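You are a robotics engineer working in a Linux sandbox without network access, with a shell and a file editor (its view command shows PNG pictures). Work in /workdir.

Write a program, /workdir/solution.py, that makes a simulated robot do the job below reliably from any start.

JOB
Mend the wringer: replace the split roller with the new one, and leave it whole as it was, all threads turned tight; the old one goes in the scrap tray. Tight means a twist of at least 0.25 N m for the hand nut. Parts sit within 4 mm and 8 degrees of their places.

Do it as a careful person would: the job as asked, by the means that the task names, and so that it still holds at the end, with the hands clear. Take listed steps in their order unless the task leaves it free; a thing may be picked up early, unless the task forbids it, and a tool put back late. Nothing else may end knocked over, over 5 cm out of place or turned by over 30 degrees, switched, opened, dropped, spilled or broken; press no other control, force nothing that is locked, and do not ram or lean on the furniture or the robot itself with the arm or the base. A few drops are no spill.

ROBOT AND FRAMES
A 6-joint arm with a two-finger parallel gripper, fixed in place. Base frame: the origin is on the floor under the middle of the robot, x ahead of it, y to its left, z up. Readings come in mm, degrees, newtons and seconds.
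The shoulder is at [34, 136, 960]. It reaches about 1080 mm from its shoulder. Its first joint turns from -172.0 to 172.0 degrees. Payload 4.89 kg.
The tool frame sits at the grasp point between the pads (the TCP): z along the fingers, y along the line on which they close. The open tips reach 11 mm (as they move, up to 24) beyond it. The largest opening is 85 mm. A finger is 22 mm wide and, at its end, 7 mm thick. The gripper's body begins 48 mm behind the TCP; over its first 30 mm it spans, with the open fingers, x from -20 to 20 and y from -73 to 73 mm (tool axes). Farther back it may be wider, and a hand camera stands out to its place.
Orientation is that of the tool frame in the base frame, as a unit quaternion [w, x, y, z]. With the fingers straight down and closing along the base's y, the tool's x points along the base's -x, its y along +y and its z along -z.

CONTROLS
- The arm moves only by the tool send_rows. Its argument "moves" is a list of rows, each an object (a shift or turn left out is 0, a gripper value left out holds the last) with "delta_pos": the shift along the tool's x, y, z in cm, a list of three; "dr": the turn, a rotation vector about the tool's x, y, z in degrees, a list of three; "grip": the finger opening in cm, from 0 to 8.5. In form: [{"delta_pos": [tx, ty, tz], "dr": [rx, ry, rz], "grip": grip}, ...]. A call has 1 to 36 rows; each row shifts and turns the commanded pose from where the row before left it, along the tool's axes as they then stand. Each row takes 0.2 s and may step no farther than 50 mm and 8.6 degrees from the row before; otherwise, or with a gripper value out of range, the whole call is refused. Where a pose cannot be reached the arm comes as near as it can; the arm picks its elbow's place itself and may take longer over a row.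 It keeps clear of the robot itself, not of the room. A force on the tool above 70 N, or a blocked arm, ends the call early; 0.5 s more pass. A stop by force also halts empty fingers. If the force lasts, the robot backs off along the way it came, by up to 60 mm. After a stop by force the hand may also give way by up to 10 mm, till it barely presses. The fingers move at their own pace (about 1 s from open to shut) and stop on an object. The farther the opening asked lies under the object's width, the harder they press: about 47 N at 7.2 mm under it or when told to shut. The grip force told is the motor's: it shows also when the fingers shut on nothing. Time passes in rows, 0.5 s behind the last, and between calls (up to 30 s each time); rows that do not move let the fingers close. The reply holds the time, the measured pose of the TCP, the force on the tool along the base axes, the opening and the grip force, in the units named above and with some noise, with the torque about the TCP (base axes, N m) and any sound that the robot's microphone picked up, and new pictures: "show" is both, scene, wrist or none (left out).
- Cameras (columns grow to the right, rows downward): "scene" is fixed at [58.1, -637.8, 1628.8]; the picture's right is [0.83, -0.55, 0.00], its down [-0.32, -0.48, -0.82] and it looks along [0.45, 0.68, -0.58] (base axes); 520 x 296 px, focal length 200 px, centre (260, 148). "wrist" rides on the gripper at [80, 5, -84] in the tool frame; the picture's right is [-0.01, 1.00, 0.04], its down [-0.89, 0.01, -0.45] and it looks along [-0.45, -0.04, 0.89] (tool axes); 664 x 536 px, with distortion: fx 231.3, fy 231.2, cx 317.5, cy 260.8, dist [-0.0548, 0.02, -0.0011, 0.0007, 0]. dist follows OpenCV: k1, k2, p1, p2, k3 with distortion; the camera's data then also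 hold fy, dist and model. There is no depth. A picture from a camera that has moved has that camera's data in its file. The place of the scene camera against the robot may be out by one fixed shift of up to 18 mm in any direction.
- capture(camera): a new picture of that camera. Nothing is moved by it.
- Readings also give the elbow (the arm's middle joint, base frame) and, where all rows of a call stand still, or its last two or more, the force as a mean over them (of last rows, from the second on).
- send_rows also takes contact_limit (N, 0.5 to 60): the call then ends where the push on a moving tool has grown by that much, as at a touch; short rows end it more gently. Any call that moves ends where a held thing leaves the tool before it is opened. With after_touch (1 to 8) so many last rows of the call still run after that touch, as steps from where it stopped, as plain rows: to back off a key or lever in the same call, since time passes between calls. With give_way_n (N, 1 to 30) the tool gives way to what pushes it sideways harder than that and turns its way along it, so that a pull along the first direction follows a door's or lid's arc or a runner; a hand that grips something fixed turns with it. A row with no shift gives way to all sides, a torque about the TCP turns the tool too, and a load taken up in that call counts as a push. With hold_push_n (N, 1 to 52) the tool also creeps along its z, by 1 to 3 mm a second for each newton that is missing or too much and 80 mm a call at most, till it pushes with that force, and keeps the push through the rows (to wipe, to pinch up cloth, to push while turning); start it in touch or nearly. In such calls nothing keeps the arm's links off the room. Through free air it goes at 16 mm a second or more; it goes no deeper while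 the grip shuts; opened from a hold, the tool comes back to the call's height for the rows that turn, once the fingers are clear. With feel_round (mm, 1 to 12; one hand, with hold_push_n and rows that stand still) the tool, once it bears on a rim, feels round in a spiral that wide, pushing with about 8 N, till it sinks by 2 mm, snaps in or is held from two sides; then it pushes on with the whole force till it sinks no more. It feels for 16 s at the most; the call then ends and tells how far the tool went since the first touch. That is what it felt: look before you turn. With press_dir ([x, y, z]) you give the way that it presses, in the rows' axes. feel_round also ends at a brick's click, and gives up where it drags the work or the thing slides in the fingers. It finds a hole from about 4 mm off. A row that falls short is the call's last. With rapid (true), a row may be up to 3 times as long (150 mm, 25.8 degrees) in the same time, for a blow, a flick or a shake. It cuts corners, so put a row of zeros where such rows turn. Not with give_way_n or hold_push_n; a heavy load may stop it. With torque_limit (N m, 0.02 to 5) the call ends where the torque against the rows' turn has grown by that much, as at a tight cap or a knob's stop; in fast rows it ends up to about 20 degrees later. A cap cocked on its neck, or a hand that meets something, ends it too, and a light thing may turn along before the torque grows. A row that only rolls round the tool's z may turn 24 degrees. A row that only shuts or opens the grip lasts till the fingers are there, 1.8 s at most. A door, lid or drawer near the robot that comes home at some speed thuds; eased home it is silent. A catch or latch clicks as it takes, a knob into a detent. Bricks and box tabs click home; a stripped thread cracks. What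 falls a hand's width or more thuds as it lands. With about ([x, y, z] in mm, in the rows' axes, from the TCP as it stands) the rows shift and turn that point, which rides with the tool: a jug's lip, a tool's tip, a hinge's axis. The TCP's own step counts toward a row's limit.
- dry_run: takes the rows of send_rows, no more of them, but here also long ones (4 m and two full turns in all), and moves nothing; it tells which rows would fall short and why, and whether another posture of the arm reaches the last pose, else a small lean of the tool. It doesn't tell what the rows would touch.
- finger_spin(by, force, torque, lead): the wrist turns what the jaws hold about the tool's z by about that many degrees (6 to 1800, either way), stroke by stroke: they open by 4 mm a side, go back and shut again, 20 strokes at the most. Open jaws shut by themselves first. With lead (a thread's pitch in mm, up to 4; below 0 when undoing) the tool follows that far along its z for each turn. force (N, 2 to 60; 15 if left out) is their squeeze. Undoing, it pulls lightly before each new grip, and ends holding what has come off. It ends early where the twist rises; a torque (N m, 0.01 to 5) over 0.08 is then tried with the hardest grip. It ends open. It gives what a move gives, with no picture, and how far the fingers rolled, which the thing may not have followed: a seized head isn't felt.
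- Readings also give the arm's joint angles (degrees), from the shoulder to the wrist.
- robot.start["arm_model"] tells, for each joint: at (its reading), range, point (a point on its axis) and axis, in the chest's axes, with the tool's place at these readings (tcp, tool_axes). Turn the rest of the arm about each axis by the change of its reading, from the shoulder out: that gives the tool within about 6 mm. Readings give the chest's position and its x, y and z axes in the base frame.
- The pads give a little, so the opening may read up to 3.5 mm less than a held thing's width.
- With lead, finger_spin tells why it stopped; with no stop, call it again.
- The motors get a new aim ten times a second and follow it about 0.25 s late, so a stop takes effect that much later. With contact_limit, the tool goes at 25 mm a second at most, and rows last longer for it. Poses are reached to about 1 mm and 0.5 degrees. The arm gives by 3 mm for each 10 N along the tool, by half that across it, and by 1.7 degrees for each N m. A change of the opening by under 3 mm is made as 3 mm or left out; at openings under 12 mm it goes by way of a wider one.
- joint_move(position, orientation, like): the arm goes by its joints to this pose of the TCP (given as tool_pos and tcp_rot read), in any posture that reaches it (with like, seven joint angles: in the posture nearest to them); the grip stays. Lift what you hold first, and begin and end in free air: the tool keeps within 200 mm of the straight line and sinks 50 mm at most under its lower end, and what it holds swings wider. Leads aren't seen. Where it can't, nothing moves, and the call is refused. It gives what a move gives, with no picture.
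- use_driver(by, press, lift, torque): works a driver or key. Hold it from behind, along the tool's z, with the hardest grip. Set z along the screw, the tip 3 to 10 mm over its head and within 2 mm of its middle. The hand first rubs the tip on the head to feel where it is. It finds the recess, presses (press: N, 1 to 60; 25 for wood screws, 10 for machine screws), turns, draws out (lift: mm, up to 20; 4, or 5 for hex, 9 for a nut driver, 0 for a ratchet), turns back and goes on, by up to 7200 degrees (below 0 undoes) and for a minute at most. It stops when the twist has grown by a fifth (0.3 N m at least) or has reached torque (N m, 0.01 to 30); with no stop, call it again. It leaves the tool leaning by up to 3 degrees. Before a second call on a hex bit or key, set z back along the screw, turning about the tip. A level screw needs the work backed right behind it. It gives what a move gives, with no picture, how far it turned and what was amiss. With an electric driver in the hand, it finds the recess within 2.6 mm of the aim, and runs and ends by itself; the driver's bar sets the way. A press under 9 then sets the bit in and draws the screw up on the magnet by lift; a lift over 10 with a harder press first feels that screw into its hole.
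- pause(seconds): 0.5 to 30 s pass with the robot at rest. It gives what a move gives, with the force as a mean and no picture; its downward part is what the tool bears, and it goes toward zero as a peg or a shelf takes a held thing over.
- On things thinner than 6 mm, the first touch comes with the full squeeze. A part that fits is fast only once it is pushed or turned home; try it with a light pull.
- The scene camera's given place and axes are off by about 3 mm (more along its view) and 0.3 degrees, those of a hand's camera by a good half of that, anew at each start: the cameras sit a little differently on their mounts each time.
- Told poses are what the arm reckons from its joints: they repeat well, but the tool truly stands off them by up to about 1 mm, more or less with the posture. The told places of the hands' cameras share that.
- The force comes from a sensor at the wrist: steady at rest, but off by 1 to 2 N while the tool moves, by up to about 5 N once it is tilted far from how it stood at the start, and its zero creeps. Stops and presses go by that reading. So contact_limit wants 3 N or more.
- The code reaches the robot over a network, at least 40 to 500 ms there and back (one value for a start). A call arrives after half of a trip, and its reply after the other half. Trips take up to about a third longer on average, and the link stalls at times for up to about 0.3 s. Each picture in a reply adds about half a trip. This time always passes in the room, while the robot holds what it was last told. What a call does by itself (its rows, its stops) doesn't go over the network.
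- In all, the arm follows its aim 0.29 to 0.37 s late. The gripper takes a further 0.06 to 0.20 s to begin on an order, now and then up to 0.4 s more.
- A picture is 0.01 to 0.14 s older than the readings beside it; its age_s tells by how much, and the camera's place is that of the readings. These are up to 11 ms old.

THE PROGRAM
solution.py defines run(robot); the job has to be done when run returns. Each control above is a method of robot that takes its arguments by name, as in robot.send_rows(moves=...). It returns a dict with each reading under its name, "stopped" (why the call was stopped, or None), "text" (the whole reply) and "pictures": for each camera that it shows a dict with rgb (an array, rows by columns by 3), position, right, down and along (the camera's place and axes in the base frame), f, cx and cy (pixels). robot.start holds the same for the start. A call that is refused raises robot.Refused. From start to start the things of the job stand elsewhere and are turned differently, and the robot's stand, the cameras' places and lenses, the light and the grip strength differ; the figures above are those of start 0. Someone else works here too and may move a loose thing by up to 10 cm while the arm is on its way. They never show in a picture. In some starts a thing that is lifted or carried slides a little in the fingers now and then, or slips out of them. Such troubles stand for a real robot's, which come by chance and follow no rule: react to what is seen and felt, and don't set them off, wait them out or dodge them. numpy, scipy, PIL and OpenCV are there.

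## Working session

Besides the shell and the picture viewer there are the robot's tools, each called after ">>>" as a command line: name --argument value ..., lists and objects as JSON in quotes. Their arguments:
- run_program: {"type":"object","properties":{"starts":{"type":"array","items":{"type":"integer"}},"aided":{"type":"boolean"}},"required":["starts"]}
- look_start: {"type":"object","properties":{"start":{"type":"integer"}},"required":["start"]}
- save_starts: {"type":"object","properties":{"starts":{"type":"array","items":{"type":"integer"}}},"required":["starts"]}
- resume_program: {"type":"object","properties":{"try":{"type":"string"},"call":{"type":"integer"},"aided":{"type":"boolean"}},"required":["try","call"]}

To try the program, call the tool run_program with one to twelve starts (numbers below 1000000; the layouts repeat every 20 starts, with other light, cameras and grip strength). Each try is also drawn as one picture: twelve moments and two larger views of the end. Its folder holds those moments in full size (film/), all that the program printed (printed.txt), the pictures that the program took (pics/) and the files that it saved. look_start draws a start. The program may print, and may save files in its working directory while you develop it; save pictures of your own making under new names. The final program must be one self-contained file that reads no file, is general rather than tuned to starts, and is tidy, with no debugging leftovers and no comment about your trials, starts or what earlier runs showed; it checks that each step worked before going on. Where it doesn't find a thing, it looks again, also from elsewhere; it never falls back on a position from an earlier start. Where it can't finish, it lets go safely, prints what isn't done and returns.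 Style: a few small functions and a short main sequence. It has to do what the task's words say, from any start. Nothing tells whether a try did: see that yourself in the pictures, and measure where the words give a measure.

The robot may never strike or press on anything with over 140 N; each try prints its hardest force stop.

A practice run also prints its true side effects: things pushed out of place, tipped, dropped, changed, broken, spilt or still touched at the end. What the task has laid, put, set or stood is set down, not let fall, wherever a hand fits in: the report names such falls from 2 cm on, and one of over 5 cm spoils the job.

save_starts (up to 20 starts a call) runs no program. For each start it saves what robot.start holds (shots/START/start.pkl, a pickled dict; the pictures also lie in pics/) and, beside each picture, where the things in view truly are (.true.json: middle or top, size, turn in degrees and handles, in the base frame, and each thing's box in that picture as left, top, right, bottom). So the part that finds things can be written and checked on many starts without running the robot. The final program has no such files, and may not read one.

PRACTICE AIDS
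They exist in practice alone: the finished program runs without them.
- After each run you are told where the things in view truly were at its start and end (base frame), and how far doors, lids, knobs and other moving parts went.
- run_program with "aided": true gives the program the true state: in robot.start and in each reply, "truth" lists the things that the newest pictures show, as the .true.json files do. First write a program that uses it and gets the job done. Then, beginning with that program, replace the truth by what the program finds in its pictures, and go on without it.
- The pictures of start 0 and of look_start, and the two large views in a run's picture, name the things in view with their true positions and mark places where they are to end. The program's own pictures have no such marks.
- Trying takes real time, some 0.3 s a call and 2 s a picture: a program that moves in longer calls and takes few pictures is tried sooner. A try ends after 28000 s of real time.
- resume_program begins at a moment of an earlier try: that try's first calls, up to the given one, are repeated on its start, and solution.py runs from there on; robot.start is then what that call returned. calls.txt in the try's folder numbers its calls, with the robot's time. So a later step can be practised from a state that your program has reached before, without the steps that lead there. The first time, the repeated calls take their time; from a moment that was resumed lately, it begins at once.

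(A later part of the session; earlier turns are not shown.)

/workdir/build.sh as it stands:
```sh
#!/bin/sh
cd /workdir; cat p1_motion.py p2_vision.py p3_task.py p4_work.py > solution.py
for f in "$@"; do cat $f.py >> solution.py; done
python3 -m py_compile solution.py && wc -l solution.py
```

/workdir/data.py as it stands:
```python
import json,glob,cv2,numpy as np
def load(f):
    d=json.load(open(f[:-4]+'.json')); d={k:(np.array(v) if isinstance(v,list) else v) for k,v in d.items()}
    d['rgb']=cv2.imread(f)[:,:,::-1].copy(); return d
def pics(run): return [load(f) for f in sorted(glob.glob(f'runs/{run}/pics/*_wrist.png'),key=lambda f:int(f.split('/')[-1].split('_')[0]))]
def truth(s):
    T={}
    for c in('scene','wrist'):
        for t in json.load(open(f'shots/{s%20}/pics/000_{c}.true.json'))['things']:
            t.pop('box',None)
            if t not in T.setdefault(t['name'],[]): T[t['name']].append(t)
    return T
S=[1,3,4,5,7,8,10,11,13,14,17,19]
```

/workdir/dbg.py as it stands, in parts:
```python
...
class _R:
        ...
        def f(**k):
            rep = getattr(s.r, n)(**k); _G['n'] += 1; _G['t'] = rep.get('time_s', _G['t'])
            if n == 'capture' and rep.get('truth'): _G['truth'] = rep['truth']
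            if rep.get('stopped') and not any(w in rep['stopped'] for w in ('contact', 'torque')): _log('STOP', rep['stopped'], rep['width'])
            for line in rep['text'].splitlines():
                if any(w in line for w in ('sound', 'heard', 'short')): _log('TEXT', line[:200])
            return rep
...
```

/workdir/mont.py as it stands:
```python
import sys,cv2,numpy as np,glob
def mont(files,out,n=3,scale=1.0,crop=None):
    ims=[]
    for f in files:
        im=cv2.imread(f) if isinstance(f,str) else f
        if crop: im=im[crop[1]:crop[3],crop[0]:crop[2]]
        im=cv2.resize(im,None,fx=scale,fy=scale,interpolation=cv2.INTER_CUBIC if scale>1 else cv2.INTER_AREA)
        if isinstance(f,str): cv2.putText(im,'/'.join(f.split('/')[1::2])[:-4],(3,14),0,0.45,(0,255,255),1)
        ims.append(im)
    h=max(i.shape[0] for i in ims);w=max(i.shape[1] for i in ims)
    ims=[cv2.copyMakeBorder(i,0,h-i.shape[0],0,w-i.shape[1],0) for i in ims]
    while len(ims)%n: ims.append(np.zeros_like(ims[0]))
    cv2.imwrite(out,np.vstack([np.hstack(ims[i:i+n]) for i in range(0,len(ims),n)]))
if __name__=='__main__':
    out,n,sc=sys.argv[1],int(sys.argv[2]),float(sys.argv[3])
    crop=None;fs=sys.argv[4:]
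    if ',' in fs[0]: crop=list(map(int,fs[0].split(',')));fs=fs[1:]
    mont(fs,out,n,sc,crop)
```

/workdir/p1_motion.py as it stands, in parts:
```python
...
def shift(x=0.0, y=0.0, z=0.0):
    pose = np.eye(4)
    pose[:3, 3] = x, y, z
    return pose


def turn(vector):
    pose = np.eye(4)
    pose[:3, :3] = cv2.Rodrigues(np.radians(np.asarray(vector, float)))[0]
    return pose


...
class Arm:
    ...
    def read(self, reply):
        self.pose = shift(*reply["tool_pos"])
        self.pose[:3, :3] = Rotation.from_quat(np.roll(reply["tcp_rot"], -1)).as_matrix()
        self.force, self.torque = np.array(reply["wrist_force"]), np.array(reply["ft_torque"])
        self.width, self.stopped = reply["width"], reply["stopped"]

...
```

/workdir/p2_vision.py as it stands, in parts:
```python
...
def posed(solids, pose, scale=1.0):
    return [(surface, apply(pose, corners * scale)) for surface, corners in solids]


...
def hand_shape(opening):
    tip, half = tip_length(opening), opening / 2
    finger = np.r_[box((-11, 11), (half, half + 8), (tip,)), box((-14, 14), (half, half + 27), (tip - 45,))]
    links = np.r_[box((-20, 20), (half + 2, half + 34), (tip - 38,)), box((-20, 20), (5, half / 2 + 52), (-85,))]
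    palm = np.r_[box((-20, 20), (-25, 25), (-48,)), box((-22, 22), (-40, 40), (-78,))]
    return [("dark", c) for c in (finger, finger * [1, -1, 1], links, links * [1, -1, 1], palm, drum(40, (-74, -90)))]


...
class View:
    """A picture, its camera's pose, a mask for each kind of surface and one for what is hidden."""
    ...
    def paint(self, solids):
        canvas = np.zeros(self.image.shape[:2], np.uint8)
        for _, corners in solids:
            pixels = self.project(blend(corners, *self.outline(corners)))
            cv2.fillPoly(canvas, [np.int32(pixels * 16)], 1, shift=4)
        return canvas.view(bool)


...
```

```bash
cd /workdir; ls runs/012_start0; cut -c1-170 runs/012_start0/log.txt
```

```text
calls.txt
f071_1.jpg
f121_2.jpg
f136_3.jpg
f151_4.jpg
f166_5.jpg
f173_6.jpg
f179_7.jpg
f186_8.jpg
f188_9.jpg
f194_10.jpg
f201_11.jpg
f207_12.jpg
f217_13.jpg
f223_14.jpg
f230_15.jpg
f236_16.jpg
f243_17.jpg
f249_18.jpg
f285_19.jpg
f291_20.jpg
film
film.png
log.txt
pics
printed.txt
solution.py
  14   25   exact q0.69
  14   25  wringer k0.995 top bar err [ 0.2  0.  -6.4] yaw -0.6 expect z -9.0 [ 1.9  1.9  1.2  0.  -0.   0. ]
  16   34   STOP stopped in row 21: the force on the tool changed by as much as was asked; the commanded pose now lies on the row's line, as far along as the tool got 20.
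  16   34   feel (4, 1.0) True [0.7 0.2 6.9] [0.6 0.2 0.9] w 20.0
  17   36  wringer k0.995 top bar err [ 0.2  0.  -9.5] yaw -0.6 expect z -9.0 [ 2.1  0.5  3.9  0.  -0.   0. ]
  17   36  > park hand nut
  21   42   spot [ 195. -150.    0.]
  21   42   grip [ 3.6  0.  28.7 -0.  12.   0. ] tool z [-0.21 -0.03 -0.98] [ -1. 169. 770.]
  23   52   feel (8,) False [0.4 0.1 0. ] [0.2 0.2 0.2] w 49.3
  24   54   grip 0 32.8 [2.3 0.4 0.7] tq before 0.01
  27   65   STOP stopped in row 5: the force on the tool changed by as much as was asked; the commanded pose now lies on the row's line, as far along as the tool got 32.8
  27   65   feel (6, 1.5) True [ 0.8 -0.5 -5.6] [ 3.1 -0.4 -0.9] w 32.8
  32   80   grip 0 32.8 [ 0.8 -3.3 -0.1] tq before 0.01
  35   92   STOP stopped in row 5: the force on the tool changed by as much as was asked; the commanded pose now lies on the row's line, as far along as the tool got 32.5
  35   92   feel (6, 1.5) True [-0.6  0.1 -4.7] [-0.5 -0.4 -0.3] w 32.5
  40  106   grip 0 31.9 [ 0.5 -2.2  0.6] tq before 0.01
  43  118   STOP stopped in row 5: the force on the tool changed by as much as was asked; the commanded pose now lies on the row's line, as far along as the tool got 31.9
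  43  118   feel (6, 1.5) True [ 0.5 -0.3 -5.3] [ 2.2 -1.6 -0.5] w 31.9
  48  133   grip 0 32.5 [ 0.9 -3.7  0.8] tq before 0.0
  51  145   STOP stopped in row 5: the force on the tool changed by as much as was asked; the commanded pose now lies on the row's line, as far along as the tool got 31.9
  51  145   feel (6, 1.5) True [-0.4 -0.1 -4.9] [-1.  -0.3 -0.2] w 31.9
  56  159   grip 0 32.8 [ 0.9 -2.7  0.9] tq before 0.01
  59  171   STOP stopped in row 4: the force on the tool changed by as much as was asked; the commanded pose now lies on the row's line, as far along as the tool got 32.8
  59  171   feel (6, 1.5) True [ 0.5 -0.3 -4.7] [-0.3 -4.6  1. ] w 32.8
  64  186   grip 0 32.8 [ 1.3 -2.4  0.6] tq before 0.02
  67  198   feel (6, 1.5) False [ 0.   0.5 -2.1] [ 1.8 -3.  -1.9] w 32.8
  69  201   feel (25,) False [-0.2  1.5 -1.6] [ 0.3  0.2 -1. ] w 32.8
  69  201   > set_down hand nut
  71  208    fit#1 [ 1.   0.2 -2.6 -0.  -0.4  0. ] q0.94 hand nut err [-0.2 -0.  -9.6] yaw 30.2
  72  211    feel (8,) False [-0.4  0.9  0.5] [ 0.6 -0.1  1.1] w 32.8
  73  213    feel (8,) False [-0.6  0.8  0.3] [0.6 0.  0.9] w 32.8
  74  216    STOP stopped in row 10: the force on the tool changed by as much as was asked; the commanded pose now lies on the row's line, as far along as the tool got 32
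  74  216    feel (4, 1.5) True [-0.5  0.9 11.4] [0.6 0.  1.3] w 32.8
  76  218  > park hand nut
  80  226   spot [-195. -150.    0.]
  80  226   grip [ 3.6  0.  28.7 -0.  12.   0. ] tool z [ 0.21  0.03 -0.98] [ 17.   8. 643.]
  82  233   feel (8,) False [-0.7 -0.4  0.7] [1.1 0.  0.7] w 49.3
  83  234   grip 0 32.5 [0.8 2.8 1. ] tq before 0.0
  85  241   STOP stopped in row 4: the force on the tool changed by as much as was asked; the commanded pose now lies on the row's line, as far along as the tool got 32.5
  85  241   feel (6, 1.5) True [ 0.4  1.2 -5.2] [ 3.9  3.2 -1.7] w 32.5
  90  256   grip 0 32.8 [-1.7  3.2  1.2] tq before 0.0
  93  268   STOP stopped in row 5: the force on the tool changed by as much as was asked; the commanded pose now lies on the row's line, as far along as the tool got 32.8
  93  268   feel (6, 1.5) True [-1.9 -0.  -6. ] [-0.1  3.4 -0.2] w 32.8
  98  283   grip 0 32.8 [-4.8  5.9  1.5] tq before 0.01
 101  295   STOP stopped in row 5: the force on the tool changed by as much as was asked; the commanded pose now lies on the row's line, as far along as the tool got 32.8
 101  295   feel (6, 1.5) True [ 0.   0.1 -5.1] [-0.3  0.  -0.2] w 32.8
 106  309   grip 0 32.5 [-0.7  1.5  0.8] tq before -0.01
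 109  321   STOP stopped in row 5: the force on the tool changed by as much as was asked; the commanded pose now lies on the row's line, as far along as the tool got 32.5
 109  321   feel (6, 1.5) True [-0.8  0.3 -7.2] [-0.4  0.  -0.9] w 32.5
 114  335   grip 0 31.6 [-1.4  2.   0.3] tq before 0.0
 117  347   feel (6, 1.5) False [ 0.6 -0.2 -0.6] [-0.1 -0.3 -0.5] w 31.6
 119  350   feel (25,) False [ 1.4 -0.7 -1.2] [ 0.3  0.2 -0.4] w 31.6
 119  350   > set_down hand nut
 121  357    fit#2 [-0.4  0.1  1.3 -0.1  0.6 -0. ] q0.99 hand nut err [  1.1   0.2 -10.4] yaw -14.7
 122  360    feel (8,) False [ 0.2 -0.9 -0.1] [ 0.9  0.5 -0.1] w 31.6
 123  362    feel (8,) False [ 0.5 -0.4 -0.2] [ 0.6  0.5 -0.4] w 31.6
 124  364    STOP stopped in row 10: the force on the tool changed by as much as was asked; the commanded pose now lies on the row's line, as far along as the tool got 31
 124  364    feel (4, 1.5) True [ 0.5 -0.8 10.8] [0.6 0.3 0.2] w 31.6
 126  367  > park top bar
 130  373   spot [   0. -195.    0.]
 130  373   grip [-18.5   0.   26.6  -0.   -0.  180. ] tool z [ 0.  0. -1.] [  9.  89. 690.]
 132  380   feel (8,) False [ 0.2 -0.1 -0.6] [0.2 0.2 0. ] w 47.3
 133  382   grip 0 31.9 [ 0.4 -0.1 -0.1] tq before -0.01
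 134  384   feel (25,) False [ 0.4  0.2 -0.6] [ 0.3  0.4 -3.7] w 31.9
 134  384   > set_down top bar
 136  388    fit#3 [-0.4 -0.3  0.4  0.1  0.4  0.1] q0.83 top bar err [-0.3 -0.5 -9.4] yaw -0.6
 137  391    feel (8,) False [-0.3  0.7 -0.1] [ 0.6  0.  -2.7] w 31.9
 138  393    feel (8,) False [-0.   0.6 -0.3] [ 0.6 -0.1 -2.9] w 31.9
 139  396    STOP stopped in row 10: the force on the tool changed by as much as was asked; the commanded pose now lies on the row's line, as far along as the tool got 31
 139  396    feel (4, 1.5) True [-0.4  0.5 11.1] [ 0.5  0.2 -2.5] w 31.9
 141  398  > park bearing block
 145  407   spot [ 215. -220.    0.]
 145  407   grip [ -6.9  -0.   46.8  -9.4  -0.  179.8] tool z [ 0.1   0.02 -0.99] [ -3. -13. 628.]
 147  413   feel (8,) False [ 0.5 -0.2  0.4] [0.5 0.3 0.2] w 43.5
 148  415   grip 0 27.3 [ 0.4 -0.2  0.2] tq before -0.01
 149  420   feel (25,) False [0.4 0.  1.3] [ 0.6  0.4 -2. ] w 27.3
 149  420   > set_down bearing block
 151  424    fit#4 [ 0.6 -0.2 -1.2  0.1  1.5 -0. ] q0.72 bearing block err [  0.7  -0.2 -24.2] yaw -0.6
 152  427    feel (8,) False [-0.  -0.7  0.7] [ 0.5  0.1 -1.3] w 27.3
 153  429    feel (8,) False [ 0.4 -0.6  0.9] [ 0.2  0.2 -1.4] w 27.3
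 154  431    STOP stopped in row 10: the force on the tool changed by as much as was asked; the commanded pose now lies on the row's line, as far along as the tool got 27
 154  431    feel (4, 1.5) True [-0.4 -1.  10.4] [0.3 0.  0.7] w 27.3
 156  434  > park bearing block
 160  441   spot [-255. -210.    0.]
 160  441   grip [-6.9  0.  46.8 -0.  -6.   0. ] tool z [-0.1  -0.02 -0.99] [ 16.   7. 729.]
 162  448   feel (8,) False [ 0.  -0.1  0.1] [ 0.6 -0.1  0.4] w 43.2
 163  449   grip 0 27.3 [-0.6  2.3  0.3] tq before 0.02
 164  455   feel (25,) False [0.8 0.5 1. ] [ 0.1  0.2 -2.1] w 27.3
 164  455   > set_down bearing block
 166  459    fit#5 [ 0.7  0.2 -1.5 -0.2 -1.4 -0. ] q0.60 bearing block err [  0.5  -0.4 -24.3] yaw -0.5
 167  461    feel (8,) False [0.3 0.1 0.6] [ 0.6 -0.2 -1.6] w 27.3
 168  463    feel (8,) False [0.5 0.2 0.3] [ 0.2 -0.2 -0.9] w 27.3
 169  466    STOP stopped in row 11: the force on the tool changed by as much as was asked; the commanded pose now lies on the row's line, as far along as the tool got 27
 169  466    feel (4, 1.5) True [ 0.5  0.  10. ] [ 0.3 -0.3  0.3] w 27.3
 171  469  > scrap split roller
 171  469   > find scrap tray
 173  475    fit#6 [-3.4  0.9  5.8  0.  -0.  -1.9] q0.91 scrap tray err [-1.4  0.4 -8.8] yaw 0.1
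 173  475   grip [ -2.1   0.   12.   -0.  -10.    0. ] tool z [-0.03  0.17 -0.98] [  4.  84. 652.]
 175  483   feel (8,) False [ 0.5 -0.4  0.4] [ 0.1  0.4 -0.5] w 58.3
 176  486   grip 0 41.5 [ 0.2  0.5 -0.6] tq before 0.0
 177  492   feel (25,) False [-0.1  0.8 -0.2] [ 0.2  0.2 -6.5] w 41.5
 177  492   > set_down split roller
 179  497    fit#7 [ 0.5  0.3 -1.7  0.  -0.   0.2] q0.99 split roller err [-0.  -0.4 -1.1] yaw -0.0
 180  500    feel (8,) False [-0.4 -0.1 -0. ] [ 0.1  0.2 -5.6] w 41.5
 181  502    feel (8,) False [-0.5 -0.1  0.1] [-0.2  0.  -5.4] w 41.5
 182  504    STOP stopped in row 11: the force on the tool changed by as much as was asked; the commanded pose now lies on the row's line, as far along as the tool got 41
 182  504    feel (4, 1.5) True [-0.4 -0.3 10.2] [-0.2  0.5 -5.2] w 41.5
 184  507  > put_in new roller
 184  507   > find new roller
 186  513    fit#8 [-2.1 -0.2  7.1  0.  -0.  -0.1] q0.95 new roller err [-0.3  0.  -0.6] yaw -0.1
 186  513   grip [ -2.1   0.   12.   -0.  -10.    0. ] tool z [-0.17  0.   -0.98] [ 29.  29. 719.]
 188  518   fit#9 [-0.1  0.2 -0.5 -0.  -0.   0. ] q0.96 new roller err [-0.1 -0.1 -1.1] yaw -0.1
 190  522   feel (8,) False [-0.1  0.  -0. ] [-0.1 -0.1  0. ] w 58.0
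 191  525   grip 0 41.5 [-0.1  0.   0.6] tq before -0.01
 192  527   feel (25,) False [-0.4  0.  -0.9] [-0.6  0.2 -5.6] w 41.5
 192  527   > lower_in new roller
 194  532    fit#10 [-0.9  0.4 -0.1  0.   0.2  0.1] q0.93 new roller err [-0.5 -0.2 -1. ] yaw -0.4
 196  541    feel (8, 4) False [ 0.3  0.  -0.4] [ 0.1 -0.3 -5.4] w 41.5
 197  543    STOP stopped in row 7: the force on the tool changed by as much as was asked; the commanded pose now lies on the row's line, as far along as the tool got 41.
 197  543    feel (6, 1.5) True [-0.3 -0.6  7. ] [ 0.2  0.1 -5.5] w 41.5
 199  546  > put_in bearing block
 199  546   grip [ -6.9  -0.   46.8  -9.4  -0.  179.8] tool z [ 0.1   0.02 -0.99] [-19. -28. 389.]
 201  552   fit#11 [-1.8 -0.8 -0.7  0.   0.  -0. ] q0.80 bearing block err [ -0.4  -0.1 -22.2] yaw 0.4
 203  556   feel (8,) False [-0.4  0.3  0.4] [0.2 0.2 0.3] w 42.9
 204  558   grip 0 27.3 [0.3 0.1 0.5] tq before -0.01
 205  560   feel (25,) False [-0.4  0.1  0.3] [ 0.1 -0.1 -1.8] w 27.3
 205  560   > lower_in bearing block
 207  564    fit#12 [ 1.7 -0.1 -1.5  0.1  0.9 -0. ] q0.77 bearing block err [  0.8  -0.5 -23.4] yaw -0.4
 209  570    STOP stopped in row 22: the force on the tool changed by as much as was asked; the commanded pose now lies on the row's line, as far along as the tool got 27
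 209  570    feel (8, 4) True [ 1.2 -0.3 30.6] [ 4.8  0.4 -2.9] w 27.3
 212  576    feel (8, 4) False [-0.4 -0.6  0.5] [ 3.6 -1.6 -0.5] w 27.3
 213  578    STOP stopped in row 8: the force on the tool changed by as much as was asked; the commanded pose now lies on the row's line, as far along as the tool got 27.
 213  578    feel (6, 1.5) True [-0.2 -0.5  7.4] [ 3.6 -1.6  0.1] w 27.3
 215  580  > put_in bearing block
 215  580   grip [-6.9  0.  46.8 -0.  -6.   0. ] tool z [-0.1  -0.02 -0.99] [ 31.  21. 562.]
 217  586   fit#13 [-4.9 -0.1 -0.2  0.   0.  -0.3] q0.56 bearing block err [  5.2   0.2 -21.7] yaw -0.9
 219  590   feel (8,) False [0.1 0.6 0.6] [-0.3  0.   0.1] w 43.2
 220  592   grip 0 27.3 [-0.4  0.1  0.3] tq before -0.01
 221  594   feel (25,) False [-0.3  0.4  0. ] [ 0.   0.  -2.1] w 27.3
 221  594   > lower_in bearing block
 223  598    fit#14 [ 5.   0.2 -2.5 -0.2 -0.4  0.1] q0.69 bearing block err [  0.4  -0.6 -24.3] yaw 0.4
 225  605    feel (8, 4) False [-0.   0.8 -0.2] [ 0.2 -0.2 -1.5] w 27.3
 226  608    STOP stopped in row 8: the force on the tool changed by as much as was asked; the commanded pose now lies on the row's line, as far along as the tool got 27.
 226  608    feel (6, 1.5) True [-0.2  0.5  6.9] [ 0.2 -0.2  0.9] w 27.3
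 228  610  > put_in top bar
 228  610   grip [-18.5   0.   26.6  -0.   -0.  180. ] tool z [ 0.  0. -1.] [  8.  89. 446.]
 230  616   fit#15 [-0.5 -0.3 -0.1 -0.   0.   0. ] q0.97 top bar err [-0.6 -0.4 -8.6] yaw 0.4
 232  620   feel (8,) False [ 0.4  0.2 -0.1] [ 0.1 -0.3 -0.2] w 47.3
 233  621   grip 0 31.9 [ 0.  -0.1  0. ] tq before -0.01
 234  623   feel (25,) False [-0.1  0.2 -0.5] [-0.3  0.2 -3.1] w 31.9
 234  623   > lower_in top bar
 236  628    fit#16 [-0.1 -0.1 -0.9 -0.2  0.4  0. ] q0.84 top bar err [ 0.1 -0.2 -8.8] yaw 0.5
 238  632    feel (8, 4) False [ 0.4 -0.  -0.3] [ 0.  -0.3 -2.8] w 31.9
 239  634    STOP stopped in row 8: the force on the tool changed by as much as was asked; the commanded pose now lies on the row's line, as far along as the tool got 31.
 239  634    feel (6, 1.5) True [-0.  -0.1  8. ] [ 0.1 -0.1 -2.3] w 31.9
 241  637  > put_in hand nut
 241  637   grip [ 0.   0.  26.9 -0.   0.   0. ] tool z [ 0.  0. -1.] [-12.   8. 484.]
 243  642   fit#17 [ 0.5 -0.3 -0.  -0.  -0.  -0.1] q0.99 hand nut err [-0.3 -0.4 -8.6] yaw 30.3
 245  646   feel (8,) False [0.2 0.5 0.3] [ 0.  -0.2  0. ] w 49.3
 246  648   grip 0 32.8 [ 0.1 -0.1  0.1] tq before 0.0
 247  650   feel (25,) False [0.3 0.4 0.1] [ 0.2 -0.2 -0.7] w 32.8
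 247  650   > lower_in hand nut
 249  654    fit#18 [ 0.4  0.1 -1.2 -0.   0.4  0. ] q0.79 hand nut err [ -0.7  -0.7 -10.3] yaw 30.3
 251  657    feel (8, 4) False [-0.4 -0.1  0.2] [ 0.4 -0.4  0.1] w 32.8
 252  659    STOP stopped in row 8: the force on the tool changed by as much as was asked; the commanded pose now lies on the row's line, as far along as the tool got 32.
 252  659    feel (6, 1.5) True [-0.1 -0.9  8.4] [ 0.4 -0.4  0.3] w 32.8
 252  659   > tighten hand nut
 256  673    grip 0 32.8 [-0.7 -6.6  0.2] tq before 0.0
 260  690    grip 0 31.9 [-2.5 -5.8  0.7] tq before 0.0
 264  706    grip 0 31.9 [ 0.  -6.5  1.1] tq before 0.0
 268  723    grip 0 32.5 [-1.9 -7.3  1.2] tq before 0.0
 272  739    grip 0 32.8 [-2.4 -7.3  0.9] tq before -0.01
 276  755    grip 0 32.8 [-2.4 -7.5  1.1] tq before 0.0
 278  758    grip 49 48.7 [-0.2 -0.3 -0.9] tq before -0.3
 280  760    grip 0 31.6 [ 1.   1.2 -0.3] tq before 0.0
 282  764   grip 49 48.7 [-0.3 -0.1 -0.6] tq before 0.61
 283  765  > put_in hand nut
 283  765   grip [ 3.6  0.  28.7 -0.  12.   0. ] tool z [ 0.16  0.13 -0.98] [ 23. -16. 494.]
 285  771   fit#19 [ 0.9  0.8 -0.1 -0.   0.  -0.4] q1.00 hand nut err [ 0.2 -0.3 -8.6] yaw -15.0
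 287  775   feel (8,) False [-1.  -0.2  0.2] [ 0.1  0.1 -0.5] w 48.7
 288  777   grip 0 31.9 [ 0.2  0.4 -0.2] tq before 0.01
 289  779   feel (25,) False [-1.2 -0.2 -0.3] [-0.2  0.  -0.9] w 31.9
 289  779   > lower_in hand nut
 291  783    fit#20 [-0.1 -0.1  0.1  0.   1.1  0. ] q0.64 hand nut err [-1.2 -0.9 -8.8] yaw -14.6
 293  786    feel (8, 4) False [-0.2  0.5  3. ] [-1.5  0.5  5.5] w 31.9
 294  788    STOP stopped in row 5: the force on the tool changed by as much as was asked; the commanded pose now lies on the row's line, as far along as the tool got 31.
 294  788    feel (6, 1.5) True [-1.3  0.8  9.4] [-3.2  1.8  0.2] w 31.9
 294  788   > tighten hand nut
 299  806    grip 0 32.5 [-0.6  6.9  0.3] tq before 0.0
 305  830    grip 0 32.8 [-0.6  6.5  1.2] tq before 0.0
 311  854    grip 0 32.8 [-0.5  6.1  1.4] tq before -0.01
 317  878    grip 0 32.5 [-0.1  5.7  1.6] tq before -0.02
 321  897    grip 0 32.5 [ 0.2  1.6 -0.1] tq before 0.0
 332  915    grip 0 32.5 [ 0.7  3.6 -0.1] tq before 0.0
 336  933    grip 0 31.9 [-0.1  3.3 -0.5] tq before 0.0
 347  952    grip 0 31.9 [ 2.2  1.7 -0.4] tq before -0.01
 349  955    grip 49 48.7 [ 0.  -0.1 -0.9] tq before -0.38
 351  958    grip 0 32.5 [-0.5 -1.1 -0.2] tq before -0.01
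 353  962   grip 49 49.3 [-0.7 -0.4 -1.1] tq before 0.57
 356  969  END real 788 cpu 11
```

View /workdir/runs/012_start0/film.png

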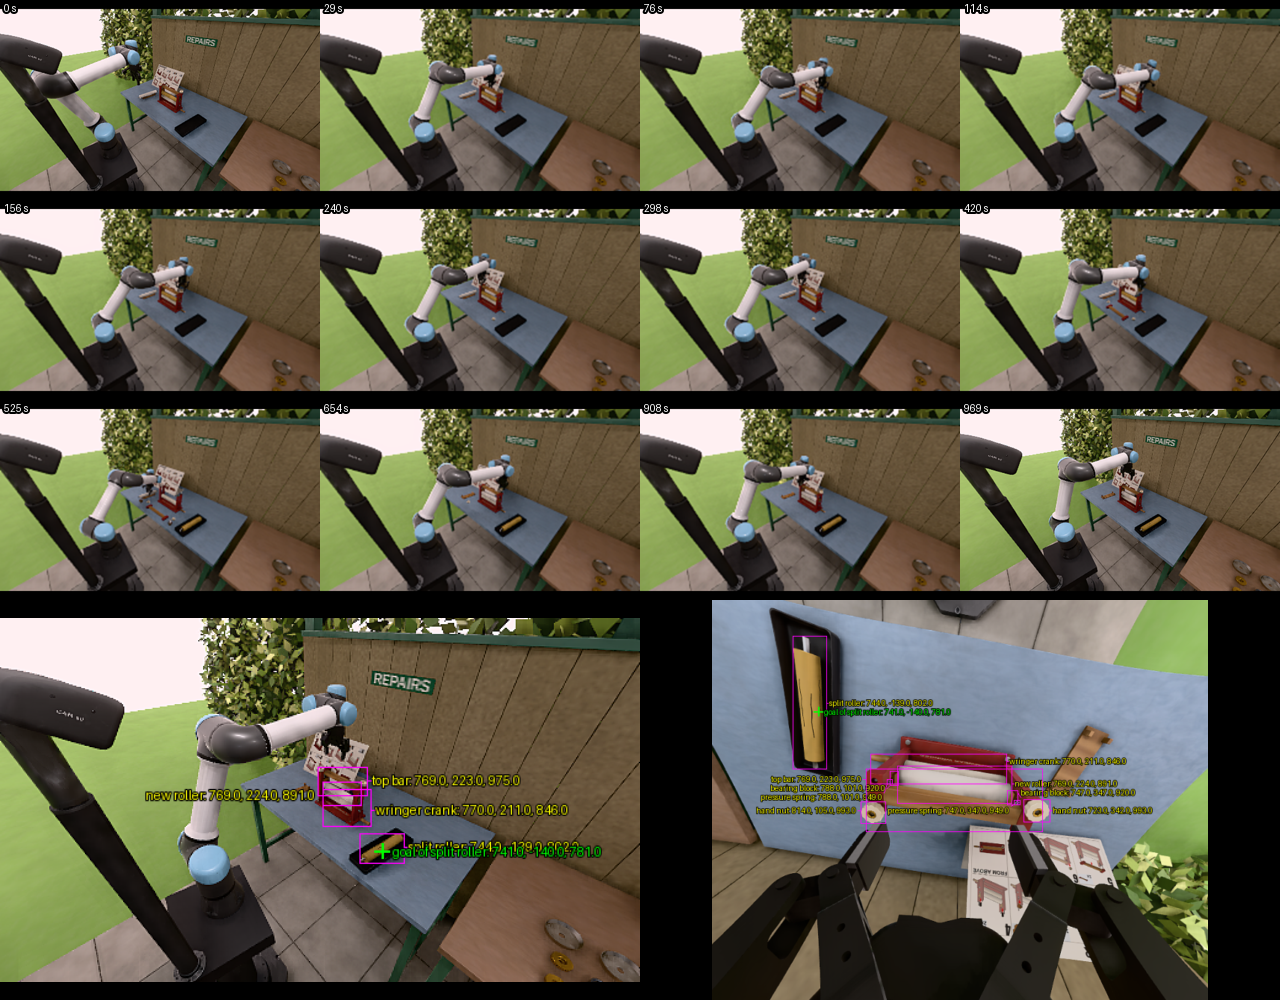

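```bash
cd /workdir && python3 mont.py v/a.png 4 1.7 210,170,440,420 runs/012_start0/f{151_4,166_5,201_11,217_13,207_12,223_14,249_18,291_20}.jpg
```

```text
(no output)
```

View /workdir/v/a.png

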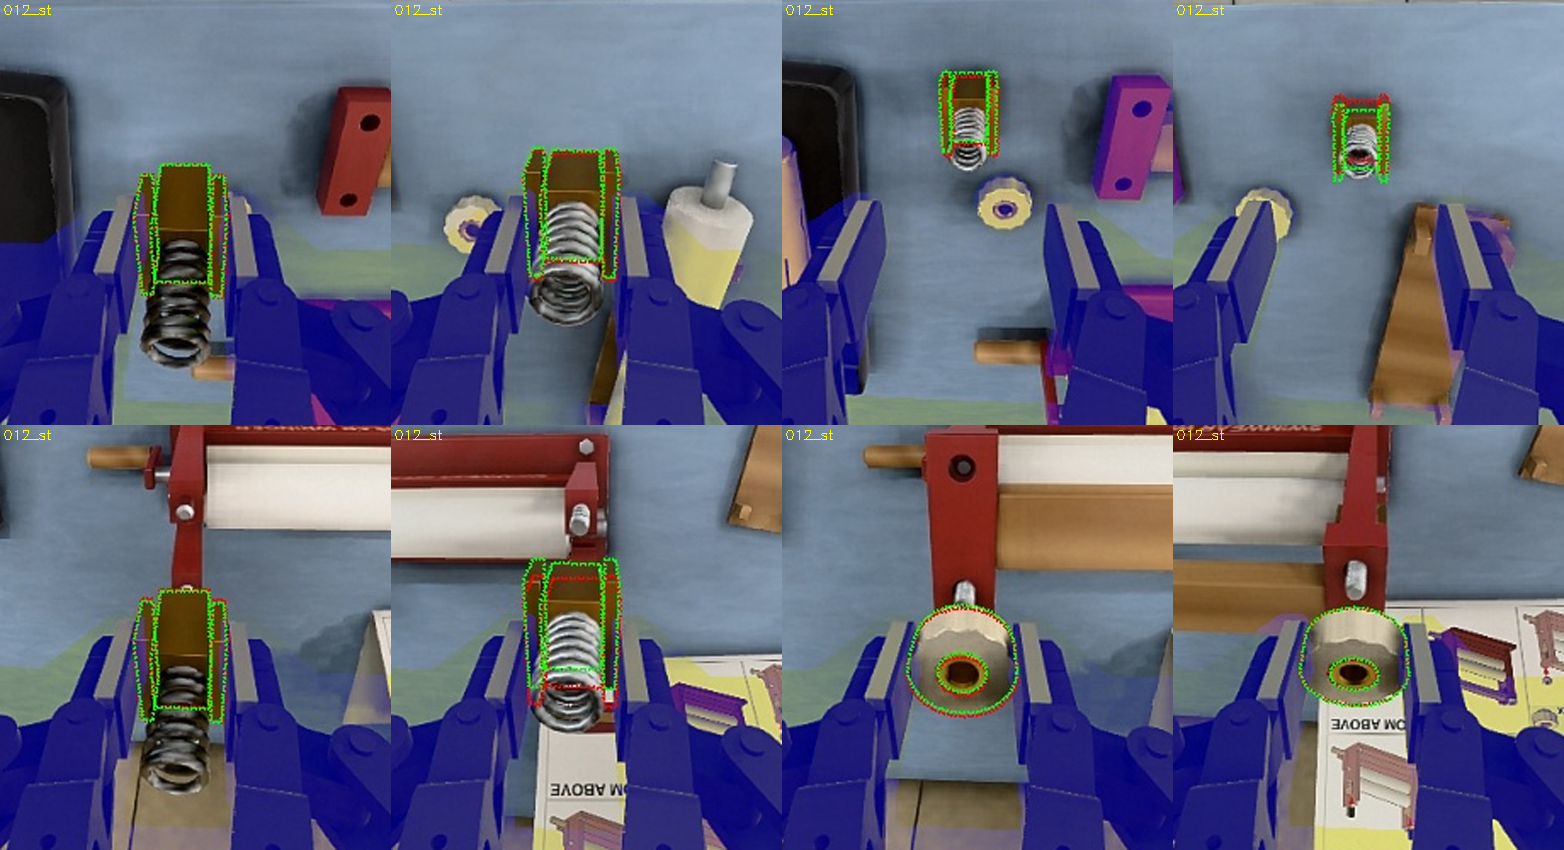

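```bash
cd /workdir && cat > lib.py <<'EOF'
from data import *
from mont import mont
exec(''.join(open(f).read() for f in('p1_motion.py','p2_vision.py','p3_task.py','p4_work.py')))
np.set_printoptions(precision=2,suppress=True,linewidth=220)
def classes(v):
    im=np.full(v.image.shape,90,np.uint8)
    for n,c in(('table',(200,120,60)),('dark',(0,0,0)),('red',(0,0,255)),('wood',(0,200,255)),('white',(255,255,255))): im[v.mask[n]]=c
    return im
EOF
python3 - <<'EOF'
from lib import *
ims=[]
for n in (151,166,201,217,207,223,249,291):
    p=load(f'runs/012_start0/pics/{n}_wrist.png'); v=View(p); ims.append(classes(v))
    pts={151:[(318,278),(318,300),(260,380)],217:[(320,233),(320,241),(230,400),(400,380)],201:[(320,220)],223:[(316,258)]}.get(n,[])
    for x,y in pts:
        r,g,b=cv2.GaussianBlur(v.image,(0,0),.8)[y,x]+.02; print(n,p['rgb'][y,x],'r%.2f warm%.2f hue%.2f r-b%.2f'%(r,1-b/r,(g-b)/(r-b),r-b))
mont(ims,'v/a.png',4,1.2,[210,170,440,420])
# finger pixel statistics across starts
import pickle
for s in range(0,20,2):
    d=pickle.load(open(f'shots/{s}/start.pkl','rb')); v=View(d['pictures']['wrist'])
    m=ndimage.binary_erosion(v.paint(posed(hand_shape(85),shift(*d['tool_pos'])@turn(Y*180))),iterations=4)
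    r,g,b=(cv2.GaussianBlur(v.image,(0,0),.8)[m]+.02).T; k=r<.4
    print(s,np.percentile((1-b/r)[k],[50,90,99]),np.percentile((r-b)[k],[50,90,99]))
EOF
```

```text
Traceback (most recent call last):
  File "<stdin>", line 4, in <module>
  File "/workdir/data.py", line 3, in load
    d=json.load(open(f[:-4]+'.json')); d={k:(np.array(v) if isinstance(v,list) else v) for k,v in d.items()}
                ~~~~^^^^^^^^^^^^^^^^
FileNotFoundError: [Errno 2] No such file or directory: 'runs/012_start0/pics/151_wrist.json'
```

View /workdir/v/a.png

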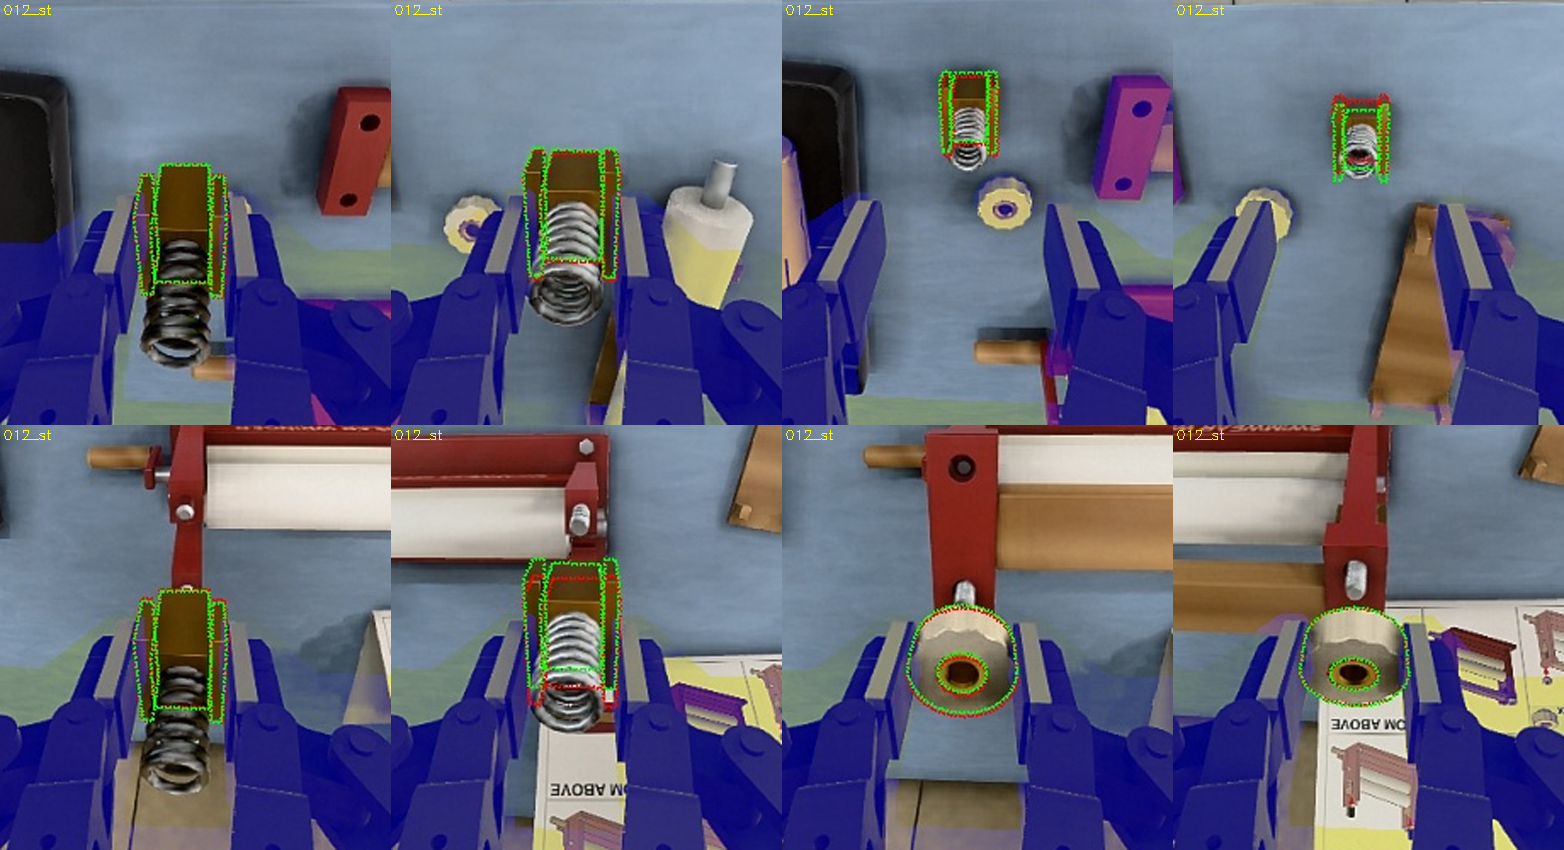

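```bash
cd /workdir && ls runs/012_start0/pics | grep png | tr '\n' ' '; sed -n '14,18p;250,256p' runs/012_start0/calls.txt | cut -c1-150
```

```text
000_scene.png 000_wrist.png 002_wrist.png 005_wrist.png 007_wrist.png 010_wrist.png 012_wrist.png 015_wrist.png 017_wrist.png 024_wrist.png 027_wrist.png 093_wrist.png 101_wrist.png 103_wrist.png 152_wrist.png 159_wrist.png 161_wrist.png 168_wrist.png 176_wrist.png 178_wrist.png 185_wrist.png 192_wrist.png 194_wrist.png 201_wrist.png 209_wrist.png 216_wrist.png 223_wrist.png 225_wrist.png 232_wrist.png 239_wrist.png 246_wrist.png 257_wrist.png 263_wrist.png 270_wrist.png 277_wrist.png 284_wrist.png 291_wrist.png 330_wrist.png 336_wrist.png 405_wrist.png 14 24.8 s capture
15 29.4 s send_rows
16 34.2 s send_rows
17 35.5 s send_rows
18 38.7 s send_rows
250 655.4 s send_rows
251 657.0 s send_rows
252 659.3 s send_rows
253 663.1 s send_rows
254 665.4 s send_rows
255 671.8 s send_rows
256 673.4 s send_rows
```

```bash
cd /workdir && cat >> lib.py <<'EOF'
def picfile(run,call):
    caps=[int(l.split()[0]) for l in open(f'runs/{run}/calls.txt') if 'capture' in l]
    fs=[f for f in sorted(glob.glob(f'runs/{run}/pics/*_wrist.png'),key=lambda f:int(f.split('/')[-1].split('_')[0])) if '/000_' not in f]
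    return fs[caps.index(call)-len(caps)]
EOF
python3 - <<'EOF'
from lib import *
for n in (151,201,217,223):
    p=load(picfile('012_start0',n)); v=View(p)
    pts={151:[(318,278),(318,300),(260,380)],217:[(320,233),(320,241),(230,400),(400,380)],201:[(320,220)],223:[(316,258)]}.get(n,[])
    for x,y in pts:
        r,g,b=cv2.GaussianBlur(v.image,(0,0),.8)[y,x]+.02; print(n,p['rgb'][y,x],'r%.2f warm%.2f hue%.2f r-b%.2f'%(r,1-b/r,(g-b)/(r-b),r-b))
import pickle
for s in range(0,20,2):
    d=pickle.load(open(f'shots/{s}/start.pkl','rb')); v=View(d['pictures']['wrist'])
    m=ndimage.binary_erosion(v.paint(posed(hand_shape(85),shift(*d['tool_pos'])@turn(Y*180))),iterations=4)
    r,g,b=(cv2.GaussianBlur(v.image,(0,0),.8)[m]+.02).T; k=r<.3
    print(s,np.percentile((1-b/r)[k],[50,90,99]),np.percentile((r-b)[k],[50,90,99]))
EOF
```

```text
151 [80 51  2] r0.67 warm0.95 hue0.55 r-b0.64
151 [81 49  1] r0.67 warm0.95 hue0.54 r-b0.64
151 [25 23 19] r0.27 warm0.37 hue0.57 r-b0.10
201 [59 44 15] r0.52 warm0.78 hue0.58 r-b0.41
217 [76 66 56] r0.60 warm0.43 hue0.49 r-b0.25
217 [95 61 18] r0.77 warm0.78 hue0.51 r-b0.60
217 [39 34 32] r0.31 warm0.36 hue0.42 r-b0.11
217 [41 38 31] r0.33 warm0.39 hue0.61 r-b0.13
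223 [87 57 24] r0.67 warm0.76 hue0.48 r-b0.51
0 [0.48 0.68 0.79] [0.11 0.13 0.15]
2 [0.57 0.73 0.81] [0.07 0.13 0.19]
4 [0.38 0.52 0.72] [0.05 0.1  0.13]
6 [0.62 0.74 0.83] [0.13 0.16 0.2 ]
8 [0.54 0.71 0.77] [0.11 0.13 0.17]
10 [0.68 0.78 0.83] [0.11 0.14 0.18]
12 [0.53 0.64 0.73] [0.09 0.12 0.15]
14 [-0.12  0.2   0.43] [-0.01  0.03  0.07]
16 [0.63 0.71 0.77] [0.11 0.13 0.15]
18 [0.54 0.7  0.79] [0.11 0.15 0.18]
```

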